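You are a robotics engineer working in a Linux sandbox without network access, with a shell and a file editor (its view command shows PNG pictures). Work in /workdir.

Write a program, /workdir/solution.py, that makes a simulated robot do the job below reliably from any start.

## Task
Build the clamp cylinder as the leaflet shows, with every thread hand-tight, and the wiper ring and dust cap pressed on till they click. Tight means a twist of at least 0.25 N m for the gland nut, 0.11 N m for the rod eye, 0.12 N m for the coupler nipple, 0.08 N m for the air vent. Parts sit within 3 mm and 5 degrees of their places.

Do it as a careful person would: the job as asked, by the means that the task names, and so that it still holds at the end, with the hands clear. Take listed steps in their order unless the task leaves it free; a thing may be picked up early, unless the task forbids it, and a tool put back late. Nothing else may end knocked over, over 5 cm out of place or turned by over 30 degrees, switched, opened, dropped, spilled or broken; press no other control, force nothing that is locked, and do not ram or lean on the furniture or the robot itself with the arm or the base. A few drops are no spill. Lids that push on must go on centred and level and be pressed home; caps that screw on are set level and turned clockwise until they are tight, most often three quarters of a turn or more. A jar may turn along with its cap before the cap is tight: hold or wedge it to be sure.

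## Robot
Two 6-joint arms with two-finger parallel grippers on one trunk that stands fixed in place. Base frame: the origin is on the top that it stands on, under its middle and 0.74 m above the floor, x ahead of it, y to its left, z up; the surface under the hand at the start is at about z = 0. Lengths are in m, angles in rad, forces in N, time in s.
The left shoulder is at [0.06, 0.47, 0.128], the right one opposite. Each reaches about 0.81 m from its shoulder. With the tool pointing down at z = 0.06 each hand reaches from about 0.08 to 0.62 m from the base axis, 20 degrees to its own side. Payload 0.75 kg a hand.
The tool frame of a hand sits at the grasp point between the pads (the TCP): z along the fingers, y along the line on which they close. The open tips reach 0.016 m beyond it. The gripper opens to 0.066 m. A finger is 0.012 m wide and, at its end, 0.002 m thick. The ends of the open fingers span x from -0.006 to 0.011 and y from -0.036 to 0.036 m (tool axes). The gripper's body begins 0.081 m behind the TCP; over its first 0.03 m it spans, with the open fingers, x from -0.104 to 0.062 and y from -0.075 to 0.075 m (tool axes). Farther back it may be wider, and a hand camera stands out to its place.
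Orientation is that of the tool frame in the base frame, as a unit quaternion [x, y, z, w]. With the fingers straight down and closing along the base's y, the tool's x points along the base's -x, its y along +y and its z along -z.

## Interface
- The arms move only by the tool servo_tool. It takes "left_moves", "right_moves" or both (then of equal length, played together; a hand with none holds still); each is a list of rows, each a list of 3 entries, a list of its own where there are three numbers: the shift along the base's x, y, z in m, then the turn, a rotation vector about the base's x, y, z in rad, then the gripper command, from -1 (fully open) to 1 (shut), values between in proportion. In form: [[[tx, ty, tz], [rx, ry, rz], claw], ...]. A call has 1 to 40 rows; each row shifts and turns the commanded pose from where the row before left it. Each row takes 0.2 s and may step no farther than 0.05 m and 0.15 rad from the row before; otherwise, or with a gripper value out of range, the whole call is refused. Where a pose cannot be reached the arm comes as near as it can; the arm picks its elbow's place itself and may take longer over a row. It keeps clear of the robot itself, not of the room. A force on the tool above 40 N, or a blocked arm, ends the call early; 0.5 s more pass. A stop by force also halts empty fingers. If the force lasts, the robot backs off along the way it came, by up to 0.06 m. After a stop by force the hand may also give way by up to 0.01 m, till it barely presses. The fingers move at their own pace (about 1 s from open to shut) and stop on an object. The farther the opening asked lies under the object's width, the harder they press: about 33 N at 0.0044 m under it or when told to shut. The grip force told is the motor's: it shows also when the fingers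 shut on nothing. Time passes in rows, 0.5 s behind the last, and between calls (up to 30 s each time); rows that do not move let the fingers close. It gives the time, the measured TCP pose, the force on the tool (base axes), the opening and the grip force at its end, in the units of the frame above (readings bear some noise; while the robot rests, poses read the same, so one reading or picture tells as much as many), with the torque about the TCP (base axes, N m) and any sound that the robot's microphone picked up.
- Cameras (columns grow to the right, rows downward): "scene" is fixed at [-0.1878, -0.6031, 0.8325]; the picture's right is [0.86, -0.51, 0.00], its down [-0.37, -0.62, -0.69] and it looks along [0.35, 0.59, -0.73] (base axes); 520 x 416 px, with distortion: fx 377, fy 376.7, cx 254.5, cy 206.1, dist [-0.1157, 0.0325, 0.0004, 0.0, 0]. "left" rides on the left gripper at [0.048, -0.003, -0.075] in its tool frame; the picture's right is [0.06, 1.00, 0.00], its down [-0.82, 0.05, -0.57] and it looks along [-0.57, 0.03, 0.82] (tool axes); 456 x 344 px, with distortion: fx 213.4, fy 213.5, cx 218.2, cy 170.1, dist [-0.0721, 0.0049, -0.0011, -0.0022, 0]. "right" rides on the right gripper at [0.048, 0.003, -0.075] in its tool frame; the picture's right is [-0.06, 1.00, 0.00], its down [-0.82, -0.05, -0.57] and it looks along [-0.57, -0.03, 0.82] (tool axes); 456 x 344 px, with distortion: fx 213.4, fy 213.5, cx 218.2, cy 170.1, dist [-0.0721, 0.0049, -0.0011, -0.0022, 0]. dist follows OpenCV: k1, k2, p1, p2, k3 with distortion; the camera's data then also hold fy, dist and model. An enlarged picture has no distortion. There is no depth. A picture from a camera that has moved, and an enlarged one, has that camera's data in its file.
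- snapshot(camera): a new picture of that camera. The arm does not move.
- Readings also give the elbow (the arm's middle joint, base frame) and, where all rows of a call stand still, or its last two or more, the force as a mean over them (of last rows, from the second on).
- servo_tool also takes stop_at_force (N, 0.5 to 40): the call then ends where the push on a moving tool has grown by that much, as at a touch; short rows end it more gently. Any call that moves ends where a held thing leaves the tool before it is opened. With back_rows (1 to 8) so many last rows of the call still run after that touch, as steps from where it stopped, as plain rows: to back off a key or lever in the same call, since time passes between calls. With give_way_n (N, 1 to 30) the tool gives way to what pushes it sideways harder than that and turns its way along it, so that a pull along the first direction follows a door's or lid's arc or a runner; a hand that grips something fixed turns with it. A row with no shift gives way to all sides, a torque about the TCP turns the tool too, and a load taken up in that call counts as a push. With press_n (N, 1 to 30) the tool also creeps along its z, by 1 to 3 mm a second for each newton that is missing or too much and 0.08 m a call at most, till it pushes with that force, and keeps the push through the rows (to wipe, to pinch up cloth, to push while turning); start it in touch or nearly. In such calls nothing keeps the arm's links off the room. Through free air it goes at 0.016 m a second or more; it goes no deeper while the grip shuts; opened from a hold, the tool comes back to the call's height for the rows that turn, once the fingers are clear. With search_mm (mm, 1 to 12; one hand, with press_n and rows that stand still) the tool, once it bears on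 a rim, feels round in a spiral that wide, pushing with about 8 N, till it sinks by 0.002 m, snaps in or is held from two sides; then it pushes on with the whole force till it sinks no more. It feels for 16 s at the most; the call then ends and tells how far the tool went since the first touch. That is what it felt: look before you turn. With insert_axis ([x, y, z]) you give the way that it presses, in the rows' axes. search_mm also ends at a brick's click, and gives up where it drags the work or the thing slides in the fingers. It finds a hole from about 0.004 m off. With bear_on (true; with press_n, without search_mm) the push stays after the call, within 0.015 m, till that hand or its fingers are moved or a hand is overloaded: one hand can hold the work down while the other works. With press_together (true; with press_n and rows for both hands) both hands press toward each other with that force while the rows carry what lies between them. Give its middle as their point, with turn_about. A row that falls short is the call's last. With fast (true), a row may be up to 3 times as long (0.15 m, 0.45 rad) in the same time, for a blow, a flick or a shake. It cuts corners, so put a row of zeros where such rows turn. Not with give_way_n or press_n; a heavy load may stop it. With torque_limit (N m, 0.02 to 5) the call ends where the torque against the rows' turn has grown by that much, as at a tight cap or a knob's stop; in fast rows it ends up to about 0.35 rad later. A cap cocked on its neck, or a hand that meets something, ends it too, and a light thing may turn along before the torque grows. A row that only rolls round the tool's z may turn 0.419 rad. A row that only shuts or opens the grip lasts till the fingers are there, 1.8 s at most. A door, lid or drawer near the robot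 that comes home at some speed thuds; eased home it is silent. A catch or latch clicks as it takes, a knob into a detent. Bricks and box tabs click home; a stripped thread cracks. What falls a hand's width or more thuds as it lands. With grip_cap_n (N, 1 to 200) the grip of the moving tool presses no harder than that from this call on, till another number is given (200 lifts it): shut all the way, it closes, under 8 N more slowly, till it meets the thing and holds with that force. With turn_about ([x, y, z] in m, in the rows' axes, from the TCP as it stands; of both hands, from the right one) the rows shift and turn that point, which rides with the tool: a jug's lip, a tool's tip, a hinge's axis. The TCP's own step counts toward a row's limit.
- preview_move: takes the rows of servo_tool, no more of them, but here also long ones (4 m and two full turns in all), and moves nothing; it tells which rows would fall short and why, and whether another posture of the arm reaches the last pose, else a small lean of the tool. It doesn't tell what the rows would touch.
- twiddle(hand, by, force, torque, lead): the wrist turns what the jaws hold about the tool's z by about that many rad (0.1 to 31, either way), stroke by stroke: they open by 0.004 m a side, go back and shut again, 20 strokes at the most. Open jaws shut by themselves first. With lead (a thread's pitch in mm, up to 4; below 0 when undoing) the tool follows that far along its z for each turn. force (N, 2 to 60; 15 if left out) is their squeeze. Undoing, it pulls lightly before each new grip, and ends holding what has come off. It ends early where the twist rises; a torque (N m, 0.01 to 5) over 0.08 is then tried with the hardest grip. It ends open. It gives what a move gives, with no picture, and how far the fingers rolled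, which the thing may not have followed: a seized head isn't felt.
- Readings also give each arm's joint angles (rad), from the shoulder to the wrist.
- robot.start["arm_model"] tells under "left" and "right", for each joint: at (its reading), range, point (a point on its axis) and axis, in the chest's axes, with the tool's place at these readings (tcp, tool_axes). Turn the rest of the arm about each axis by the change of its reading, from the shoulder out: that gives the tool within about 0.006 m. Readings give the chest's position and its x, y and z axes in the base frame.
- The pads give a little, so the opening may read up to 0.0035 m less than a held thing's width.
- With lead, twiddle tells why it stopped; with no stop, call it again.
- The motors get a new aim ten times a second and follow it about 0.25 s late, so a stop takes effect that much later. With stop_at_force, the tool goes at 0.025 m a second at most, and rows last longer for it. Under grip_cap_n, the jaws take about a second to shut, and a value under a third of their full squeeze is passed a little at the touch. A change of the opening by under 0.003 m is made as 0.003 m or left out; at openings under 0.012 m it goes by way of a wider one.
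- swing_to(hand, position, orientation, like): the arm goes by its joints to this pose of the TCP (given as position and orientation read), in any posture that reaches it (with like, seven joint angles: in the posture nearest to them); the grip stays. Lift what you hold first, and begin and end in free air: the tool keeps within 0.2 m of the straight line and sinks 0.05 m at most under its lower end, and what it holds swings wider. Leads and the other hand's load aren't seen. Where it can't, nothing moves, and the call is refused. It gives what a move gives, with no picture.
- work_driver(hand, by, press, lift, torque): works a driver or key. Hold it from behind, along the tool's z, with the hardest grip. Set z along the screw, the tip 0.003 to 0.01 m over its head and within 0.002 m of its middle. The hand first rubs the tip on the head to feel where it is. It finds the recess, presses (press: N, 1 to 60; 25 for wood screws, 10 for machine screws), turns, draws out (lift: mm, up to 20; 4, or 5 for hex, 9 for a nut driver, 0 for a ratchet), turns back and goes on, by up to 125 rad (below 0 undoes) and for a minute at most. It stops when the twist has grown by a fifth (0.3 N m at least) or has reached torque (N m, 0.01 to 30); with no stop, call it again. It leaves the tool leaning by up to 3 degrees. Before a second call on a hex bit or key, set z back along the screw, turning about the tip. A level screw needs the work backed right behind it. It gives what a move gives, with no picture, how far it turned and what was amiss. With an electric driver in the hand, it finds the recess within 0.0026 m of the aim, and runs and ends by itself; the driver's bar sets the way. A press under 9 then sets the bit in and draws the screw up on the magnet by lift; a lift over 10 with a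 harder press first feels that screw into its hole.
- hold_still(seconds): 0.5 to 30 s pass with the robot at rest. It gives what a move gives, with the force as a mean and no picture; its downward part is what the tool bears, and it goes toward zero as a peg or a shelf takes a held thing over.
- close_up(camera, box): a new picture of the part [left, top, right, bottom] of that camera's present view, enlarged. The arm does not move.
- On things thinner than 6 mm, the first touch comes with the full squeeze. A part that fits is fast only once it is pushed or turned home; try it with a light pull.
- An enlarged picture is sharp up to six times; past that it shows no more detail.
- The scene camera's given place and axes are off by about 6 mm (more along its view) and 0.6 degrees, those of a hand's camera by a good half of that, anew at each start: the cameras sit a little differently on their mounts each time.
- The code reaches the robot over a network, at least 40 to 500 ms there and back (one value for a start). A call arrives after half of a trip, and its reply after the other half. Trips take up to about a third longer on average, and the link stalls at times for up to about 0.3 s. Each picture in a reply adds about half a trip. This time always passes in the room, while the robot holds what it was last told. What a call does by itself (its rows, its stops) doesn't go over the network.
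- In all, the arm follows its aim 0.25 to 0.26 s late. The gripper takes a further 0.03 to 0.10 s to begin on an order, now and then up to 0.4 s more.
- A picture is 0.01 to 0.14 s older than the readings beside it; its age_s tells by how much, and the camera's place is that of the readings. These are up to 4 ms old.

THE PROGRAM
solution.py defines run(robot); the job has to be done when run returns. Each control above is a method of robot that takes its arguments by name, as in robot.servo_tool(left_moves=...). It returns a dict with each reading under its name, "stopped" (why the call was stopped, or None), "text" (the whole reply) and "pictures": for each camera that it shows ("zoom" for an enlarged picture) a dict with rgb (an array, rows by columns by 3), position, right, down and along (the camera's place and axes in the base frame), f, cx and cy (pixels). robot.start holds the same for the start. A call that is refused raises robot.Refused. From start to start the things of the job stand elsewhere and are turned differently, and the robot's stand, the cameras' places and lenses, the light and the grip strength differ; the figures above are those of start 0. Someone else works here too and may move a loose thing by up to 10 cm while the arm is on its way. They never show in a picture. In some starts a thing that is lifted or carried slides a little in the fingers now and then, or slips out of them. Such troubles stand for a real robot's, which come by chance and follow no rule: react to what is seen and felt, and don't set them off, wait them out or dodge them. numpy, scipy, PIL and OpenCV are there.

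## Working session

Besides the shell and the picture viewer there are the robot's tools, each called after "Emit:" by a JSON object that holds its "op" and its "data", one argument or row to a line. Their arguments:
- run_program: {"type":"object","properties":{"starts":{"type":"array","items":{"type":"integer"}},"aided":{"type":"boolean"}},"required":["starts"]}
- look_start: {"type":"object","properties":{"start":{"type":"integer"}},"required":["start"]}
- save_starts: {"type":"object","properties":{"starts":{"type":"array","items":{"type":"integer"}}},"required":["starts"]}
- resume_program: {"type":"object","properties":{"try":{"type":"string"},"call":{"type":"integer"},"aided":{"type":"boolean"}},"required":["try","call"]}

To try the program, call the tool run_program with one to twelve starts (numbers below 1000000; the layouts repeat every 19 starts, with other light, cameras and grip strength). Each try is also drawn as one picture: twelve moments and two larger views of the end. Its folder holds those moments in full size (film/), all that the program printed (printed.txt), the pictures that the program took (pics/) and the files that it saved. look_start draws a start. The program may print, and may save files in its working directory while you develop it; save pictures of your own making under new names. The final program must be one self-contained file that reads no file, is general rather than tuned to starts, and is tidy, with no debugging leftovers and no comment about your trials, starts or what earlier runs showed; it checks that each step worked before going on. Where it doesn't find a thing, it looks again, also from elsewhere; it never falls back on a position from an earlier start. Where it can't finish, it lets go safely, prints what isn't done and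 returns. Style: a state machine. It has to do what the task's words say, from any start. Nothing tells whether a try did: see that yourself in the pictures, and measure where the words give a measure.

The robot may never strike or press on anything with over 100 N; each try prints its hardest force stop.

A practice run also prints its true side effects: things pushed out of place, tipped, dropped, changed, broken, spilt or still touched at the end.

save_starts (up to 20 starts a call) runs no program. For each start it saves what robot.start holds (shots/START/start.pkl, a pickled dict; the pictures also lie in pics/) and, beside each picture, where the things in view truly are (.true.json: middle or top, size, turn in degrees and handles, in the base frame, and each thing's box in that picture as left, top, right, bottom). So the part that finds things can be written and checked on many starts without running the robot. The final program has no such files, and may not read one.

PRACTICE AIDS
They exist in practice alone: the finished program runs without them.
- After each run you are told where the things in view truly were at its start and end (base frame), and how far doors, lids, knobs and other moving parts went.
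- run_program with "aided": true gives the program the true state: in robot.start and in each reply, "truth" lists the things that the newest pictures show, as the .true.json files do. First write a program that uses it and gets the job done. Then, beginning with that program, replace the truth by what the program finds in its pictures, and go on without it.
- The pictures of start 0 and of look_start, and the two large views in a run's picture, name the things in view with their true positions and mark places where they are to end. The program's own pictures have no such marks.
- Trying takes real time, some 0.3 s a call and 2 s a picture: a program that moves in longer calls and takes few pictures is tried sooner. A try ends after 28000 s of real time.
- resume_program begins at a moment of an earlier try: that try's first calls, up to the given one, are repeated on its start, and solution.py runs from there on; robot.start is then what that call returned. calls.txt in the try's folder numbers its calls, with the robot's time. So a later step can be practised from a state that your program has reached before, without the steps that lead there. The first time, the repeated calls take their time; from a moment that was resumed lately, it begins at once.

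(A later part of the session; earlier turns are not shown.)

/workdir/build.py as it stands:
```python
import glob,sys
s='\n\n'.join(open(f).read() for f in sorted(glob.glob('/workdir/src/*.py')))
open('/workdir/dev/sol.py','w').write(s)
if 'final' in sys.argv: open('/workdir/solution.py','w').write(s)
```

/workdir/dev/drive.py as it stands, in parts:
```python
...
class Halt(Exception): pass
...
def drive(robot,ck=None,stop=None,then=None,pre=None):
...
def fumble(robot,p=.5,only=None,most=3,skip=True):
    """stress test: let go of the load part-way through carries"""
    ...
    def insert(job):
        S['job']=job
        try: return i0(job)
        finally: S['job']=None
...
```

Emit:
{"op": "run_program", "data": {
  "starts": [4030,4016,4018,4022]
}}

```text
start 4030: the program ran to its end; ended at 2641 s after 1449 calls; force stops 0; side effects: none; picture: runs/085_start4030/film.png
truly, at the start (base frame, m): cylinder body middle [0.125, -0.046, 0.056], turned -103.0 degrees; piston rod middle [0.064, 0.305, 0.08], turned -123.0 degrees; stop tube middle [0.289, 0.328, 0.015], turned -139.0 degrees; return spring middle [0.208, 0.27, 0.027], turned -102.0 degrees; guide bush middle [0.316, 0.149, 0.011], turned 169.0 degrees; rod seal middle [0.219, 0.007, 0.004], turned 9.0 degrees; coupler nipple middle [0.318, -0.021, 0.011], turned -120.0 degrees; air vent middle [0.211, -0.285, 0.009], turned -71.0 degrees; dust cap middle [0.1, -0.336, 0.011], turned -80.0 degrees; gland nut middle [0.386, -0.252, 0.02], turned 179.0 degrees; wiper ring middle [0.255, -0.088, 0.006], turned -62.0 degrees; rod eye middle [0.021, -0.238, 0.011], turned 21.0 degrees; leaflet middle [0.507, 0.202, 0.133], turned -88.0 degrees; fitting holder middle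 [0.1, -0.225, 0.01], turned -90.0 degrees
truly, at the end (base frame, m): cylinder body middle [0.125, -0.051, 0.056], turned -105.0 degrees; piston rod middle [0.127, -0.04, 0.104], turned -122.0 degrees; rod seal middle [0.127, -0.04, 0.124], turned -22.0 degrees; coupler nipple middle [0.109, -0.112, 0.063], turned -120.0 degrees; air vent middle [0.143, 0.018, 0.095], turned -1.0 degrees; dust cap middle [0.109, -0.112, 0.076], turned -81.0 degrees; gland nut middle [0.128, -0.04, 0.119], turned 137.0 degrees; wiper ring middle [0.128, -0.04, 0.139], turned -62.0 degrees; rod eye middle [0.127, -0.04, 0.195], turned 75.0 degrees; leaflet middle [0.507, 0.202, 0.133], turned -88.0 degrees; fitting holder middle [0.097, -0.235, 0.01], turned -88.0 degrees
onto holder: air vent
pick: fumbled
pick: the air vent is not where it was
onto holder: coupler nipple
pick: fumbled
onto holder: dust cap
pick: fumbled
onto holder: stop tube
pick: fumbled
onto holder: return spring
pick: fumbled
onto holder: guide bush
pick: fumbled
onto holder: rod seal
pick: fumbled
onto holder: gland nut
pick: fumbled
onto holder: wiper ring
pick: fumbled
onto holder: rod eye
pick: fumbled
The cylinder is built.

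start 4016: the program ran to its end; ended at 2201 s after 1317 calls; force stops 0; side effects: none; picture: runs/085_start4016/film.png
truly, at the start (base frame, m): cylinder body middle [0.186, -0.061, 0.056], turned -104.0 degrees; piston rod middle [0.272, 0.357, 0.08], turned 119.0 degrees; stop tube middle [0.16, 0.339, 0.015], turned 101.0 degrees; return spring middle [0.1, 0.261, 0.027], turned 24.0 degrees; guide bush middle [0.265, 0.161, 0.011], turned 42.0 degrees; rod seal middle [0.134, 0.094, 0.004], turned -10.0 degrees; coupler nipple middle [0.252, -0.191, 0.011], turned -166.0 degrees; air vent middle [0.214, -0.216, 0.009], turned 73.0 degrees; dust cap middle [0.085, -0.055, 0.011], turned -147.0 degrees; gland nut middle [0.292, -0.079, 0.02], turned -81.0 degrees; wiper ring middle [0.131, -0.334, 0.006], turned -141.0 degrees; rod eye middle [0.004, -0.151, 0.011], turned -95.0 degrees; leaflet middle [0.498, 0.169, 0.133], turned -94.0 degrees; fitting holder middle [0.1, -0.225, 0.01], turned -90.0 degrees
truly, at the end (base frame, m): cylinder body middle [0.185, -0.063, 0.056], turned -103.0 degrees; piston rod middle [0.187, -0.052, 0.104], turned -106.0 degrees; guide bush middle [0.187, -0.052, 0.109], turned 5.0 degrees; rod seal middle [0.187, -0.052, 0.124], turned 134.0 degrees; coupler nipple middle [0.171, -0.123, 0.063], turned 165.0 degrees; air vent middle [0.201, 0.007, 0.095], turned 60.0 degrees; dust cap middle [0.171, -0.123, 0.076], turned 169.0 degrees; gland nut middle [0.188, -0.051, 0.119], turned -105.0 degrees; wiper ring middle [0.188, -0.051, 0.139], turned -119.0 degrees; rod eye middle [0.187, -0.052, 0.195], turned 76.0 degrees; leaflet middle [0.498, 0.169, 0.133], turned -94.0 degrees; fitting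 holder middle [0.089, -0.219, 0.01], turned -93.0 degrees
onto holder: air vent
pick: fumbled
stop_over: stopped in row 17 (right hand): the held thing left the tool; the commanded pose is now the measured one
pick: the fingers did not close on the air vent
pick: the fingers did not close on the air vent
pick: the air vent is not where it was
onto holder: wiper ring
pick: fumbled
pick: the fingers did not close on the air vent
pick: the air vent is not where it was
pick: stopped in row 8 (right hand): the held thing left the tool; the commanded pose is now the measured one
pick: the coupler nipple is not where it was
onto holder: coupler nipple
pick: fumbled
onto holder: dust cap
pick: fumbled
onto holder: stop tube
pick: fumbled
onto holder: return spring
pick: fumbled
set_down: the return spring is not where it was
onto holder: guide bush
pick: fumbled
onto holder: rod seal
pick: fumbled
onto holder: gland nut
pick: fumbled
onto holder: rod eye
pick: fumbled
The cylinder is built.

start 4018: the program ran to its end; ended at 2256 s after 1190 calls; force stops 1, the hardest at 40 N; side effects: none; picture: runs/085_start4018/film.png
truly, at the start (base frame, m): cylinder body middle [0.252, 0.004, 0.056], turned 139.0 degrees; piston rod middle [0.253, 0.194, 0.08], turned -160.0 degrees; stop tube middle [0.31, 0.168, 0.015], turned -113.0 degrees; return spring middle [0.221, 0.441, 0.027], turned 87.0 degrees; guide bush middle [0.162, 0.14, 0.011], turned 156.0 degrees; rod seal middle [0.363, 0.127, 0.004], turned 114.0 degrees; coupler nipple middle [0.042, -0.081, 0.011], turned 0.0 degrees; air vent middle [0.163, -0.313, 0.009], turned -154.0 degrees; dust cap middle [0.267, -0.279, 0.011], turned 172.0 degrees; gland nut middle [0.317, -0.152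, 0.02], turned -37.0 degrees; wiper ring middle [0.263, -0.367, 0.006], turned 65.0 degrees; rod eye middle [0.336, -0.276, 0.011], turned -19.0 degrees; leaflet middle [0.503, 0.3, 0.133], turned -90.0 degrees; fitting holder middle [0.1, -0.175, 0.01], turned -90.0 degrees
truly, at the end (base frame, m): cylinder body middle [0.252, 0.002, 0.056], turned 139.0 degrees; piston rod middle [0.261, -0.006, 0.104], turned 43.0 degrees; rod seal middle [0.261, -0.006, 0.124], turned -122.0 degrees; coupler nipple middle [0.205, 0.043, 0.063], turned 121.0 degrees; air vent middle [0.306, -0.045, 0.095], turned -29.0 degrees; dust cap middle [0.205, 0.043, 0.076], turned 148.0 degrees; gland nut middle [0.261, -0.006, 0.119], turned 1.0 degrees; wiper ring middle [0.261, -0.006, 0.139], turned 87.0 degrees; rod eye middle [0.261, -0.006, 0.195], turned 140.0 degrees; leaflet middle [0.503, 0.3, 0.133], turned -90.0 degrees
onto holder: air vent
pick: fumbled
onto holder: coupler nipple
pick: fumbled
onto holder: dust cap
pick: fumbled
pick: the stop tube is not where it was
onto holder: return spring
pick: fumbled
onto holder: gland nut
pick: fumbled
onto holder: wiper ring
pick: fumbled
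onto holder: rod eye
pick: fumbled
pick: the rod eye is not where it was
set_down: stopped in row 1 (right hand): the force on the tool passed its limit at 40 N (the readings are from after the stop); the commanded pose is now the measured one
set_down: the rod eye is not where it was
The cylinder is built.

start 4022: the program ran to its end; ended at 1959 s after 1146 calls; force stops 0; side effects: none; picture: runs/085_start4022/film.png
truly, at the start (base frame, m): cylinder body middle [0.213, -0.006, 0.056], turned 180.0 degrees; piston rod middle [0.277, 0.096, 0.08], turned 48.0 degrees; stop tube middle [0.199, 0.459, 0.015], turned 110.0 degrees; return spring middle [0.072, 0.093, 0.027], turned -47.0 degrees; guide bush middle [0.001, 0.095, 0.011], turned -156.0 degrees; rod seal middle [0.199, 0.193, 0.004], turned -24.0 degrees; coupler nipple middle [0.077, 0.158, 0.011], turned 133.0 degrees; air vent middle [0.254, -0.271, 0.009], turned -154.0 degrees; dust cap middle [0.302, -0.263, 0.011], turned -76.0 degrees; gland nut middle [0.162, -0.136, 0.02], turned 151.0 degrees; wiper ring middle [0.19, -0.23, 0.006], turned 4.0 degrees; rod eye middle [0.128, -0.233, 0.011], turned 98.0 degrees; leaflet middle [0.438, 0.256, 0.133], turned -96.0 degrees; fitting holder middle [0.05, -0.175, 0.01], turned -90.0 degrees
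truly, at the end (base frame, m): cylinder body middle [0.212, -0.011, 0.056], turned 177.0 degrees; piston rod middle [0.224, -0.011, 0.104], turned -42.0 degrees; coupler nipple middle [0.15, -0.008, 0.063], turned 0.0 degrees; air vent middle [0.284, -0.014, 0.095], turned -18.0 degrees; dust cap middle [0.15, -0.008, 0.076], turned 86.0 degrees; gland nut middle [0.224, -0.012, 0.119], turned 48.0 degrees; wiper ring middle [0.224, -0.012, 0.139], turned 0.0 degrees; rod eye middle [0.224, -0.012, 0.195], turned -1.0 degrees; leaflet middle [0.438, 0.256, 0.133], turned -96.0 degrees
onto holder: air vent
pick: fumbled
onto holder: coupler nipple
pick: fumbled
onto holder: dust cap
pick: fumbled
set_down: the dust cap is not where it was
onto holder: return spring
pick: fumbled
stop_over: stopped in row 4 (right hand): the held thing left the tool; the commanded pose is now the measured one
set_down: the return spring is not in the fingers
pick: stopped in row 6 (left hand): the held thing left the tool; the commanded pose is now the measured one
onto holder: gland nut
pick: fumbled
onto holder: wiper ring
pick: fumbled
onto holder: rod eye
pick: fumbled
The cylinder is built.
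```

```bash
cd /workdir; grep -B32 "TROUBLE set_down stopped" runs/085_start4018/dbg.txt | grep -v "settled" | cut -c1-165; cat > solution.py <<'E'
import sys; sys.path.insert(0,'/workdir/dev')
from drive import *
def pre(j):
    j.todo=[p for p in j.todo if p.name=='piston rod'];j.part=j.todo[0]
def run(robot): fumble(robot,1.5,['piston rod'],2);drive(robot,pre=pre)
E
```

```text
   zoom 979 rod eye q0.30 e0.09 n232 [  83.8 -231.7   45.9] 
   980 t1855 servo r 31  [ 158.7 -291.6  311.5] F 1 4 3 Tz -0.02 roll -1.012 gap 54.0 0   
   zoom 982 rod eye q0.62 e0.22 n224 [  81.1 -241.7   15.1] 
   zoom 983 rod eye q0.12 e0.24 n127 [304.3 -35.1  26. ] 
   984 t1863 servo r 20  [ 311.1 -468.3  308. ] F -5 0 -4 Tz 0.08 roll 0.014 gap 54.0 0   
   985 t1871 servo l 35  [177.7  46.1 314.3] F -1 7 -4 Tz 0.05 roll -2.615 gap 38.3 0   
   zoom 987 rod eye q0.87 e0.40 n198 [  83.4 -239.4   28.8] 
   zoom 987 rod eye q0.39 e0.17 n218 [  84.7 -223.6   45.9] 
   plan right yaw -2.65 lean 0 turn 0.0 ease 0.27 gap 53.8 mounts False cpu 13.1
== pick rod eye call 987 t1871 [  72.  -245.5    6. ] tilt 30.0
   988 t1887 servo l 35  [312.  476.2 309.1] F 4 -1 4 Tz -0.04 roll -0.084 gap 38.3 0   
   989 t1895 servo r 33  [  85.7 -237.3   85.2] F 1 1 2 Tz -0.06 roll -2.147 gap 54.0 0   
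   zoom 990 rod eye q0.58 e0.23 n291 [  82.8 -247.    27. ] [  0.3  -7.4  -1.9  20.3 -34.8  23.9]
   991 t1899 servo r 4  [  82.1 -245.1   58.3] F 1 0 2 Tz -0.02 roll -2.152 gap 54.0 0   
   992 t1900 servo r 2  [  81.4 -243.3   48.9] F -2 2 2 Tz -0.06 roll -2.173 gap 54.2 0   
   993 t1901 servo r 1  [  83.  -245.9   42.5] F 0 0 2 Tz 0.07 roll -2.166 gap 54.2 0   
   994 t1902 servo r 2 {'grip_cap_n': 200} [  84.6 -246.1   41.9] F -0 2 -1 Tz -0.04 roll -2.168 gap 28.4 33   
   995 t1904 servo r 8  [  84.3 -248.5   79.5] F 1 -0 -5 Tz -0.03 roll -2.166 gap 27.4 33   
   996 HELD rod eye False e [0.13, 0.1, 0.09, 0.09] n [154, 215] [-14.4  -0.1  36.3] axis [ 464.7    3.4 -885.5] change [0. 0. 0. 0. 0. 0.] of 90
== stop_over rod eye call 996 t1904 [  73.  -257.4   43. ] tilt 28.0
   997 t1921 servo r 27  [ 216.7 -237.4   68.3] F 1 -0 1 Tz 0.04 roll -0.019 gap 27.4 33   
== set_down rod eye call 997 t1921 [ 215.8 -243.    30. ] tilt 0.8
   998 HELD rod eye False e [0.1, 0.1, 0.1, 0.09] n [145, 210] [-14.4  -0.1  36.3] axis [ 464.7    3.4 -885.5] change [0. 0. 0. 0. 0. 0.] of 90
   999 t1931 servo r 3  [ 216.6 -238.7   50.4] F -1 1 1 Tz -0.01 roll -0.023 gap 27.4 33   
   1000 t1932 servo r 1  [ 216.4 -242.3   48.4] F 2 0 18 Tz -0.09 roll -0.031 gap 27.5 34   
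   1001 t1933 servo r 1  [ 219.  -243.5   45.6] F 2 -6 24 Tz 0.06 roll -0.033 gap 28.4 33   
   1002 t1934 servo r 1  [ 220.5 -242.7   44.9] F 1 -12 30 Tz 0.22 roll -0.031 gap 28.6 33   
   1003 t1935 servo r 1  [ 220.6 -242.5   44.7] F 2 -12 34 Tz 0.28 roll -0.028 gap 28.6 33   
   1004 t1936 servo r 1  [ 220.8 -242.3   44.5] F 2 -13 36 Tz 0.26 roll -0.028 gap 28.6 33   
   1005 t1937 servo r 1  [ 220.7 -242.7   43.9] F 0 0 2 Tz 0.05 roll -0.028 gap 28.6 33 stopped in row 1 (right hand): the force on the tool passed its limit at 40 N
!! TROUBLE set_down stopped in row 1 (right hand): the force on the tool passed its limit at 40 N (the readings are from after the stop); the commanded pose is now t
```

Emit:
{"op": "run_program", "data": {
  "starts": [4012,4015,4016,4020,4023,4029]
}}

```text
start 4012: the program ran to its end; ended at 237 s after 124 calls; force stops 0; side effects: none; picture: runs/086_start4012/film.png
truly, at the start (base frame, m): cylinder body middle [0.12, 0.099, 0.056], turned 79.0 degrees; piston rod middle [0.248, 0.113, 0.08], turned -116.0 degrees; stop tube middle [0.254, 0.195, 0.015], turned 157.0 degrees; return spring middle [0.199, 0.318, 0.027], turned 142.0 degrees; guide bush middle [0.286, 0.46, 0.011], turned 23.0 degrees; rod seal middle [0.097, 0.33, 0.004], turned 89.0 degrees; coupler nipple middle [0.11, -0.309, 0.011], turned -35.0 degrees; air vent middle [0.252, 0.038, 0.009], turned 62.0 degrees; dust cap middle [0.226, -0.218, 0.011], turned 9.0 degrees; gland nut middle [0.148, -0.065, 0.02], turned -61.0 degrees; wiper ring middle [0.263, -0.118, 0.006], turned 118.0 degrees; rod eye middle [-0.002, -0.296, 0.011], turned 94.0 degrees; leaflet middle [0.47, 0.273, 0.133], turned -89.0 degrees; fitting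 holder middle [0.1, -0.225, 0.01], turned -90.0 degrees
truly, at the end (base frame, m): cylinder body middle [0.12, 0.099, 0.056], turned 79.0 degrees; piston rod middle [0.118, 0.088, 0.104], turned -144.0 degrees; stop tube middle [0.254, 0.195, 0.015], turned 157.0 degrees; return spring middle [0.199, 0.318, 0.027], turned 142.0 degrees; guide bush middle [0.286, 0.46, 0.011], turned 23.0 degrees; rod seal middle [0.097, 0.33, 0.004], turned 89.0 degrees; coupler nipple middle [0.11, -0.309, 0.011], turned -35.0 degrees; air vent middle [0.252, 0.038, 0.009], turned 62.0 degrees; dust cap middle [0.226, -0.218, 0.011], turned 9.0 degrees; gland nut middle [0.148, -0.065, 0.02], turned -61.0 degrees; wiper ring middle [0.263, -0.118, 0.006], turned 118.0 degrees; rod eye middle [-0.002, -0.296, 0.011], turned 94.0 degrees; leaflet middle [0.47, 0.273, 0.133], turned -89.0 degrees; fitting holder middle [0.1, -0.225, 0.01], turned -90.0 degrees
approach: fumbled
The cylinder is built.

start 4015: the program ran to its end; ended at 337 s after 178 calls; force stops 0; side effects: hc tube is still touched; picture: runs/086_start4015/film.png
truly, at the start (base frame, m): cylinder body middle [0.274, -0.076, 0.056], turned 122.0 degrees; piston rod middle [0.044, 0.328, 0.08], turned -54.0 degrees; stop tube middle [0.085, 0.16, 0.015], turned 82.0 degrees; return spring middle [0.153, 0.185, 0.027], turned -119.0 degrees; guide bush middle [0.23, 0.213, 0.011], turned 89.0 degrees; rod seal middle [0.15, 0.071, 0.004], turned -134.0 degrees; coupler nipple middle [0.137, -0.262, 0.012], turned -179.0 degrees; air vent middle [0.132, 0.013, 0.009], turned -70.0 degrees; dust cap middle [0.073, -0.156, 0.011], turned -161.0 degrees; gland nut middle [0.193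, -0.345, 0.02], turned 13.0 degrees; wiper ring middle [0.005, -0.276, 0.006], turned 90.0 degrees; rod eye middle [0.258, -0.244, 0.011], turned 11.0 degrees; leaflet middle [0.478, 0.107, 0.133], turned -88.0 degrees; fitting holder middle [0.099, -0.258, 0.01], turned -90.0 degrees
truly, at the end (base frame, m): cylinder body middle [0.274, -0.076, 0.056], turned 122.0 degrees; piston rod middle [0.28, -0.086, 0.104], turned -22.0 degrees; stop tube middle [0.013, 0.058, 0.015], turned 30.0 degrees; return spring middle [0.215, 0.178, 0.027], turned -36.0 degrees; guide bush middle [0.231, 0.215, 0.011], turned 89.0 degrees; rod seal middle [0.15, 0.071, 0.004], turned -134.0 degrees; coupler nipple middle [0.137, -0.262, 0.012], turned -179.0 degrees; air vent middle [0.132, 0.013, 0.009], turned -70.0 degrees; dust cap middle [0.073, -0.156, 0.011], turned -161.0 degrees; gland nut middle [0.193, -0.345, 0.02], turned 13.0 degrees; wiper ring middle [0.005, -0.276, 0.006], turned 90.0 degrees; rod eye middle [0.258, -0.244, 0.011], turned 11.0 degrees; fitting holder middle [0.099, -0.258, 0.01], turned -90.0 degrees
stop_over: fumbled
pick: the fingers did not close on the piston rod
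stop_over: fumbled
The cylinder is built.

start 4016: the program ran to its end; ended at 290 s after 172 calls; force stops 0; side effects: none; picture: runs/086_start4016/film.png
truly, at the start (base frame, m): cylinder body middle [0.186, -0.061, 0.056], turned -104.0 degrees; piston rod middle [0.272, 0.357, 0.08], turned 119.0 degrees; stop tube middle [0.16, 0.339, 0.015], turned 101.0 degrees; return spring middle [0.1, 0.261, 0.027], turned 24.0 degrees; guide bush middle [0.265, 0.161, 0.011], turned 42.0 degrees; rod seal middle [0.134, 0.094, 0.004], turned -10.0 degrees; coupler nipple middle [0.252, -0.191, 0.011], turned -166.0 degrees; air vent middle [0.214, -0.216, 0.009], turned 73.0 degrees; dust cap middle [0.085, -0.055, 0.011], turned -147.0 degrees; gland nut middle [0.292, -0.079, 0.02], turned -81.0 degrees; wiper ring middle [0.131, -0.334, 0.006], turned -141.0 degrees; rod eye middle [0.004, -0.151, 0.011], turned -95.0 degrees; leaflet middle [0.498, 0.169, 0.133], turned -94.0 degrees; fitting holder middle [0.1, -0.225, 0.01], turned -90.0 degrees
truly, at the end (base frame, m): cylinder body middle [0.186, -0.061, 0.056], turned -104.0 degrees; piston rod middle [0.189, -0.05, 0.104], turned -61.0 degrees; stop tube middle [0.16, 0.339, 0.015], turned 101.0 degrees; return spring middle [0.1, 0.261, 0.027], turned 24.0 degrees; guide bush middle [0.265, 0.161, 0.011], turned 42.0 degrees; rod seal middle [0.134, 0.094, 0.004], turned -10.0 degrees; coupler nipple middle [0.252, -0.191, 0.011], turned -166.0 degrees; air vent middle [0.214, -0.216, 0.009], turned 73.0 degrees; dust cap middle [0.085, -0.055, 0.011], turned -147.0 degrees; gland nut middle [0.292, -0.079, 0.02], turned -81.0 degrees; wiper ring middle [0.131, -0.334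, 0.006], turned -141.0 degrees; rod eye middle [0.004, -0.151, 0.011], turned -95.0 degrees; leaflet middle [0.498, 0.169, 0.133], turned -94.0 degrees; fitting holder middle [0.1, -0.225, 0.01], turned -90.0 degrees
stop_over: fumbled
stop_over: fumbled
The cylinder is built.

start 4020: the program ran to its end; ended at 348 s after 196 calls; force stops 0; side effects: none; picture: runs/086_start4020/film.png
truly, at the start (base frame, m): cylinder body middle [0.086, -0.115, 0.056], turned 11.0 degrees; piston rod middle [0.201, 0.15, 0.08], turned 157.0 degrees; stop tube middle [-0.034, 0.263, 0.015], turned -55.0 degrees; return spring middle [0.279, 0.207, 0.027], turned -59.0 degrees; guide bush middle [-0.007, 0.153, 0.011], turned 108.0 degrees; rod seal middle [0.113, 0.236, 0.004], turned 63.0 degrees; coupler nipple middle [0.251, -0.124, 0.011], turned -59.0 degrees; air vent middle [0.014, -0.344, 0.009], turned 100.0 degrees; dust cap middle [0.083, -0.346, 0.011], turned 6.0 degrees; gland nut middle [0.142, -0.218, 0.02], turned 11.0 degrees; wiper ring middle [0.101, 0.06, 0.006], turned -119.0 degrees; rod eye middle [0.322, -0.173, 0.011], turned 91.0 degrees; leaflet middle [0.449, 0.12, 0.133], turned -86.0 degrees; fitting holder middle [-0.005, -0.279, 0.01], turned -108.0 degrees
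truly, at the end (base frame, m): cylinder body middle [0.086, -0.115, 0.056], turned 11.0 degrees; piston rod middle [0.074, -0.117, 0.104], turned -174.0 degrees; stop tube middle [-0.034, 0.263, 0.015], turned -55.0 degrees; return spring middle [0.279, 0.207, 0.027], turned -59.0 degrees; guide bush middle [-0.007, 0.153, 0.011], turned 108.0 degrees; rod seal middle [0.113, 0.236, 0.004], turned 63.0 degrees; coupler nipple middle [0.251, -0.124, 0.011], turned -59.0 degrees; air vent middle [0.014, -0.344, 0.009], turned 100.0 degrees; dust cap middle [0.083, -0.346, 0.011], turned 6.0 degrees; gland nut middle [0.142, -0.218, 0.02], turned 11.0 degrees; wiper ring middle [0.089, 0.137, 0.006], turned -116.0 degrees; rod eye middle [0.322, -0.173, 0.011], turned 91.0 degrees; leaflet middle [0.449, 0.12, 0.133], turned -86.0 degrees
approach: fumbled
check: the piston rod is not in its place
stop_over: fumbled
set_down: the piston rod is not where it was
The cylinder is built.

start 4023: the program ran to its end; ended at 308 s after 173 calls; force stops 0; side effects: none; picture: runs/086_start4023/film.png
truly, at the start (base frame, m): cylinder body middle [0.272, 0.081, 0.056], turned 158.0 degrees; piston rod middle [0.297, -0.066, 0.08], turned 75.0 degrees; stop tube middle [0.178, 0.282, 0.015], turned 148.0 degrees; return spring middle [0.316, 0.212, 0.027], turned 153.0 degrees; guide bush middle [0.119, 0.187, 0.011], turned -7.0 degrees; rod seal middle [0.164, 0.354, 0.004], turned 88.0 degrees; coupler nipple middle [0.008, -0.275, 0.011], turned -107.0 degrees; air vent middle [0.088, -0.08, 0.009], turned 7.0 degrees; dust cap middle [0.133, -0.067, 0.011], turned 21.0 degrees; gland nut middle [0.246, -0.206, 0.02], turned 146.0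 degrees; wiper ring middle [0.14, 0.001, 0.006], turned -73.0 degrees; rod eye middle [0.219, -0.311, 0.011], turned -75.0 degrees; leaflet middle [0.51, 0.231, 0.133], turned -94.0 degrees; fitting holder middle [0.1, -0.225, 0.01], turned -90.0 degrees
truly, at the end (base frame, m): cylinder body middle [0.272, 0.081, 0.056], turned 158.0 degrees; piston rod middle [0.282, 0.076, 0.104], turned 23.0 degrees; stop tube middle [0.178, 0.282, 0.015], turned 148.0 degrees; return spring middle [0.316, 0.212, 0.027], turned 153.0 degrees; guide bush middle [0.116, 0.192, 0.011], turned -11.0 degrees; rod seal middle [0.164, 0.354, 0.004], turned 88.0 degrees; coupler nipple middle [0.008, -0.275, 0.011], turned -107.0 degrees; air vent middle [0.088, -0.08, 0.009], turned 7.0 degrees; dust cap middle [0.132, -0.076, 0.011], turned 20.0 degrees; gland nut middle [0.246, -0.206, 0.02], turned 146.0 degrees; wiper ring middle [0.136, 0.006, 0.006], turned -96.0 degrees; rod eye middle [0.219, -0.311, 0.011], turned -75.0 degrees; leaflet middle [0.51, 0.231, 0.133], turned -94.0 degrees; fitting holder middle [0.1, -0.225, 0.01], turned -90.0 degrees
stop_over: fumbled
stop_over: fumbled
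The cylinder is built.

start 4029: the program ran to its end; ended at 450 s after 257 calls; force stops 0; side effects: none; picture: runs/086_start4029/film.png
truly, at the start (base frame, m): cylinder body middle [0.425, -0.159, 0.056], turned 62.0 degrees; piston rod middle [0.196, 0.27, 0.08], turned 32.0 degrees; stop tube middle [0.181, -0.031, 0.015], turned -26.0 degrees; return spring middle [0.019, 0.154, 0.027], turned 31.0 degrees; guide bush middle [0.278, 0.397, 0.011], turned 74.0 degrees; rod seal middle [0.078, 0.144, 0.004], turned -89.0 degrees; coupler nipple middle [0.251, 0.066, 0.011], turned 114.0 degrees; air vent middle [0.139, -0.128, 0.009], turned 122.0 degrees; dust cap middle [0.177, -0.309, 0.011], turned -146.0 degrees; gland nut middle [0.239, -0.109, 0.02], turned 86.0 degrees; wiper ring middle [0.206, -0.437, 0.006], turned -74.0 degrees; rod eye middle [0.02, -0.19, 0.011], turned 79.0 degrees; leaflet middle [0.471, 0.235, 0.133], turned -89.0 degrees; fitting holder middle [0.1, -0.225, 0.01], turned -90.0 degrees
truly, at the end (base frame, m): cylinder body middle [0.425, -0.159, 0.056], turned 62.0 degrees; piston rod middle [0.438, -0.134, 0.172], turned -42.0 degrees; stop tube middle [0.181, -0.031, 0.015], turned -26.0 degrees; return spring middle [0.019, 0.154, 0.027], turned 31.0 degrees; guide bush middle [0.278, 0.397, 0.011], turned 74.0 degrees; rod seal middle [0.078, 0.144, 0.004], turned -89.0 degrees; coupler nipple middle [0.251, 0.066, 0.011], turned 114.0 degrees; air vent middle [0.139, -0.128, 0.009], turned 122.0 degrees; gland nut middle [0.239, -0.109, 0.02], turned 86.0 degrees; wiper ring middle [0.206, -0.437, 0.006], turned -74.0 degrees; rod eye middle [0.02, -0.19, 0.011], turned 79.0 degrees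; leaflet middle [0.471, 0.235, 0.133], turned -89.0 degrees; fitting holder middle [0.1, -0.225, 0.01], turned -90.0 degrees
stop_over: fumbled
stop_over: fumbled
regrip: the fingers did not close on the piston rod
regrip: the fingers did not close on the piston rod
regrip: the fingers did not close on the piston rod
regrip: the fingers did not close on the piston rod
regrip: the fingers did not close on the piston rod
regrip: the fingers did not close on the piston rod
regrip: the fingers did not close on the piston rod
regrip: the fingers did not close on the piston rod
regrip: the fingers did not close on the piston rod
SKIPPED piston rod
The cylinder is built.
```

```bash
cd /workdir; python3 build.py final; f=runs/086_start4029/dbg.txt; n=$(grep -n "^== approach" $f | tail -1 | cut -d: -f1); grep "^==\|FUMBLE" $f | head -24 | cut -c1-110; sed -n "$((n-3)),$((n+62))p" $f | cut -c1-175
```

```text
== survey piston rod call 0 t0 
== choose piston rod call 74 t137 [194.9 269.    0. ] tilt 0.0
== pick piston rod call 74 t137 [194.9 269.    0. ] tilt 0.0
== stop_over piston rod call 83 t160 [193.4 272.   35. ] tilt 0.6
FUMBLE piston rod row 2 of 12 [194.9 229.4 124.5] rel [249.5 385.5 124.5]
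== recover piston rod call 85 t164 [180.9 144.4  58.8] tilt 0.8
== choose piston rod call 87 t168 
== pick piston rod call 90 t171 [195.  243.3   0. ] tilt 0.0
== stop_over piston rod call 98 t192 [193.8 246.9  35.3] tilt 1.3
FUMBLE piston rod row 5 of 11 [171.1 120.2 129.3] rel [141.9 355.3 129.3]
== recover piston rod call 100 t197 [131.3  43.9  49.7] tilt 1.2
== choose piston rod call 102 t201 
== pick piston rod call 105 t204 [176.8 128.    0. ] tilt 0.0
== stop_over piston rod call 114 t225 [176.  132.3  40.2] tilt 1.3
== set_down piston rod call 115 t229 [109.8  22.1  32.4] tilt 0.9
== choose piston rod call 125 t241 [110.1  24.5   0. ] tilt 0.0
== pick piston rod call 125 t241 [110.1  24.5   0. ] tilt 0.0
== approach piston rod call 135 t263 [107.9  23.1  41.3] tilt 1.0
== insert piston rod call 138 t270 [ 424.2 -171.7  122.4] tilt 0.7
== fasten piston rod call 154 t308 [ 420.3 -171.1  106.5] tilt 1.7
== let_go piston rod call 154 t308 [ 420.3 -171.1  106.5] tilt 1.7
== check piston rod call 156 t312 [ 418.1 -172.   106.5] tilt 1.7
== regrip piston rod call 160 t314 [ 417.3 -171.4  110. ] tilt 1.5
== recover piston rod call 164 t323 [ 417.3 -171.4  110. ] tilt 1.5
   133 t262 servo r 7  [107.6  28.3 137.9] F -0 -4 -8 Tz -0.01 roll -0.106 gap 17.4 28   
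   134 t263 servo r 4  [107.6  28.9 147.5] F 0 -5 -7 Tz -0.02 roll -0.106 gap 17.4 28   
   135 HELD piston rod True e [0.61, 0.6, 0.59, 0.57] n [143, 146] [ -0.6   1.5 102.9] axis [  28.8  -12.1 -999.5] change [ -1.8   1.3  -1.1 -10.5 -20.3  -3. ] of 17
== approach piston rod call 135 t263 [107.9  23.1  41.3] tilt 1.0
   136 t270 servo r 17  [ 423.9 -168.4  228.1] F 10 8 -0 Tz 0.01 roll -0.063 gap 17.4 28   
   137 HELD piston rod True e [0.66, 0.53, 0.52, 0.52] n [143, 146] [ -2.9   1.3 102.1] axis [  23.8   -2.9 -999.7] change [-2.3 -0.2 -0.9  9.1  5.   2.3] of 17
   zoom 138 cylinder body q1.08 e0.75 n355 [ 423.7 -160.7   56.2] [ 0.   1.3 -0.2 -2.3  9.2  3. ]
== insert piston rod call 138 t270 [ 424.2 -171.7  122.4] tilt 0.7
   139 t273 servo r 3  [ 417.9 -168.3  221. ] F 10 9 -1 Tz 0.07 roll -0.056 gap 17.4 28   
     lower to 116.0 True [  0.8   0.6 115.3]
   140 t274 servo r 1  [ 416.4 -168.   221.2] F 10 8 -1 Tz -0.02 roll -0.056 gap 17.4 28   
   141 t276 servo r 1  [ 416.6 -168.2  221.8] F 8 8 -1 Tz -0.06 roll -0.058 gap 17.4 28   
   142 t277 servo r 1  [ 418.5 -169.2  221.8] F 7 6 -2 Tz -0.07 roll -0.061 gap 17.4 28   
   143 t278 servo r 1  [ 417.9 -170.4  222. ] F 2 2 -4 Tz -0.04 roll -0.061 gap 17.4 28   
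   144 t279 servo r 1  [ 417.9 -170.4  222. ] F 1 0 -5 Tz -0.05 roll -0.063 gap 17.4 28   
   145 t280 servo r 1  [ 418.  -170.6  222. ] F -2 -2 -6 Tz -0.01 roll -0.063 gap 17.4 28   
   146 t281 servo r 1  [ 418.  -170.5  222. ] F 1 -0 -4 Tz 0.07 roll -0.061 gap 17.4 28   
   147 t282 servo r 1  [ 417.7 -170.3  222. ] F -4 -3 -8 Tz 0.08 roll -0.059 gap 17.4 29   
     settled True [-0.1  1.5 -0.7 -4.9  0.4 -0.9] -> [-0.3 -0.4  0.3 -1.4 -0.9 -1.4] in 8
   148 t283 servo r 3  [ 418.2 -169.4  216.2] F 9 7 2 Tz 0.06 roll -0.059 gap 17.4 28   
   149 t284 servo r 1  [ 418.  -169.5  216.3] F 8 6 3 Tz -0.07 roll -0.059 gap 17.4 28   
   150 t285 servo r 1  [ 417.9 -169.6  216.2] F -3 -2 -4 Tz -0.07 roll -0.059 gap 17.4 28   
     lower to 107.0 False [  1.1  -0.1 110.5]
   151 t303 servo r 6 {'press_n': 10, 'search_mm': 4} [ 422.1 -163.5  212.4] F -4 -5 5 Tz -0.01 roll -0.054 gap 17.4 28  the right tool went since the first touch: [0.0027, 0.
   152 t304 servo r 8 {'stop_at_force': 1} [ 423.1 -162.8  212.4] F 5 5 5 Tz -0.02 roll -0.054 gap 17.4 29 stopped in row 4 (right hand): the force on the tool changed by as m
   153 t306 servo r 5  [ 420.  -167.1  212.8] F 8 6 14 Tz 0.09 roll -0.061 gap 17.4 28   
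   154 t308 servo r 4  [ 418.1 -170.7  212.2] F 3 3 19 Tz 0.03 roll -0.061 gap 17.4 28   
     lower to 25.0 False [  1.9  -1.5 106.5]
== fasten piston rod call 154 t308 [ 420.3 -171.1  106.5] tilt 1.7
== let_go piston rod call 154 t308 [ 420.3 -171.1  106.5] tilt 1.7
   155 t309 servo r 2  [ 416.  -172.3  197.4] F -2 -2 7 Tz -0.04 roll -0.061 gap 26.4 0   
   156 t312 servo r 7  [ 414.6 -173.6  225.2] F -8 -7 -6 Tz 0.01 roll -0.061 gap 26.4 0   
== check piston rod call 156 t312 [ 418.1 -172.   106.5] tilt 1.7
   157 t314 servo r 9  [ 421.7 -167.4  248.2] F 9 8 4 Tz 0.04 roll -0.052 gap 26.4 0   
   zoom 158 cylinder body q1.09 e0.75 n383 [ 423.9 -160.8   56.3] [-0.1  1.  -0.2 -1.9  9.6  2.3]
   160 MOUNTED piston rod True e [0.45, 0.41, 0.41, 0.39] n [239, 236] [ -0.7   0.6 110. ] axis [ 26.1  -4.3 999.6] change [-0.7  0.6  3.6 14.5 53.5  0. ] of 36
== regrip piston rod call 160 t314 [ 417.3 -171.4  110. ] tilt 1.5
   161 t319 servo r 2  [ 418.3 -167.2  232.5] F 9 7 3 Tz 0.08 roll -0.047 gap 26.4 0   
   162 t320 servo r 1  [ 418.8 -165.9  226.8] F 7 6 2 Tz -0.07 roll -0.047 gap 26.4 0   
   163 t322 servo r 1  [ 418.4 -166.3  220.4] F 6 5 2 Tz 0.02 roll -0.051 gap 26.4 0   
     settled True [ 0.1  0.5  7.2  2.3 -5.2 -2.4] -> [-0.3  0.1  0.8  0.9 -3.7  1.5] in 1
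   164 t323 servo r 2 {'grip_cap_n': 200} [ 418.  -166.4  218.9] F 6 4 2 Tz -0.01 roll -0.051 gap 0.0 20   
!! TROUBLE regrip the fingers did not close on the piston rod
== recover piston rod call 164 t323 [ 417.3 -171.4  110. ] tilt 1.5
   165 t324 servo r 2  [ 418.  -166.2  218.9] F 6 6 4 Tz -0.03 roll -0.051 gap 15.9 0   
   166 t326 servo r 6  [ 416.3 -167.9  254.3] F -7 -7 -5 Tz -0.02 roll -0.051 gap 15.9 0   
== check piston rod call 166 t326 [ 417.3 -171.4  110. ] tilt 1.5
   zoom 167 cylinder body q1.09 e0.75 n390 [ 423.7 -161.    56.2] [-0.3 -0.2 -0.3 -0.9  8.5 -0.2]
   169 MOUNTED piston rod True e [0.5, 0.49, 0.46, 0.43] n [231, 226] [  0.4   0.9 110.8] axis [-16.3  -3.5 999.9] change [  1.1   0.3   0.8  -0.8 -42.5  -0. ] of 36
== regrip piston rod call 169 t326 [ 417.5 -170.4  110.8] tilt 1.0
   170 t332 servo r 3  [ 419.2 -164.9  237.2] F 2 0 3 Tz 0.04 roll -0.051 gap 15.9 0   
   171 t333 servo r 2  [ 419.9 -164.6  221.3] F 7 5 3 Tz 0.0 roll -0.051 gap 15.9 0   
     settled True [ 1.   0.7  1.  -4.   5.1  1.8] -> [ 1.   0.7  1.  -4.   5.1  1.8] in 0
   172 t334 servo r 2 {'grip_cap_n': 200} [ 419.9 -164.6  220.9] F 3 2 1 Tz 0.02 roll -0.051 gap 0.0 21   
!! TROUBLE regrip the fingers did not close on the piston rod
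== recover piston rod call 172 t334 [ 417.5 -170.4  110.8] tilt 1.0
   173 t336 servo r 2  [ 419.9 -164.6  220.9] F 1 1 0 Tz -0.02 roll -0.051 gap 15.9 0   
   174 t338 servo r 6  [ 419.  -165.8  252.7] F -7 -7 -5 Tz 0.04 roll -0.051 gap 15.9 0   
== check piston rod call 174 t338 [ 417.5 -170.4  110.8] tilt 1.0
   zoom 175 cylinder body q1.10 e0.75 n388 [ 423.7 -160.9   56. ] [-0.2  0.  -0.5 -0.9  8.7  0.2]
   177 MOUNTED piston rod True e [0.44, 0.41, 0.39, 0.39] n [242, 235] [  0.3   1.  110.3] axis [  -0.3   -9.1 1000. ] change [-0.   0.2 -0.5  5.6 16.1  0.2] of 36
== regrip piston rod call 177 t338 [ 417.3 -170.3  110.3] tilt 0.5
   178 t343 servo r 3  [ 420.4 -164.3  229. ] F 9 6 4 Tz 0.04 roll -0.049 gap 15.9 0   
   179 t344 servo r 1  [ 418.7 -165.4  224.2] F 8 6 3 Tz 0.08 roll -0.049 gap 15.9 0   
   180 t345 servo r 1  [ 417.8 -165.1  220.4] F 6 4 3 Tz 0.03 roll -0.049 gap 15.9 0   
     settled True [ 0.  -0.2  4.6  1.8 -4.4  0.4] -> [-1.   0.   0.8  1.9  1.7  0.9] in 1
```

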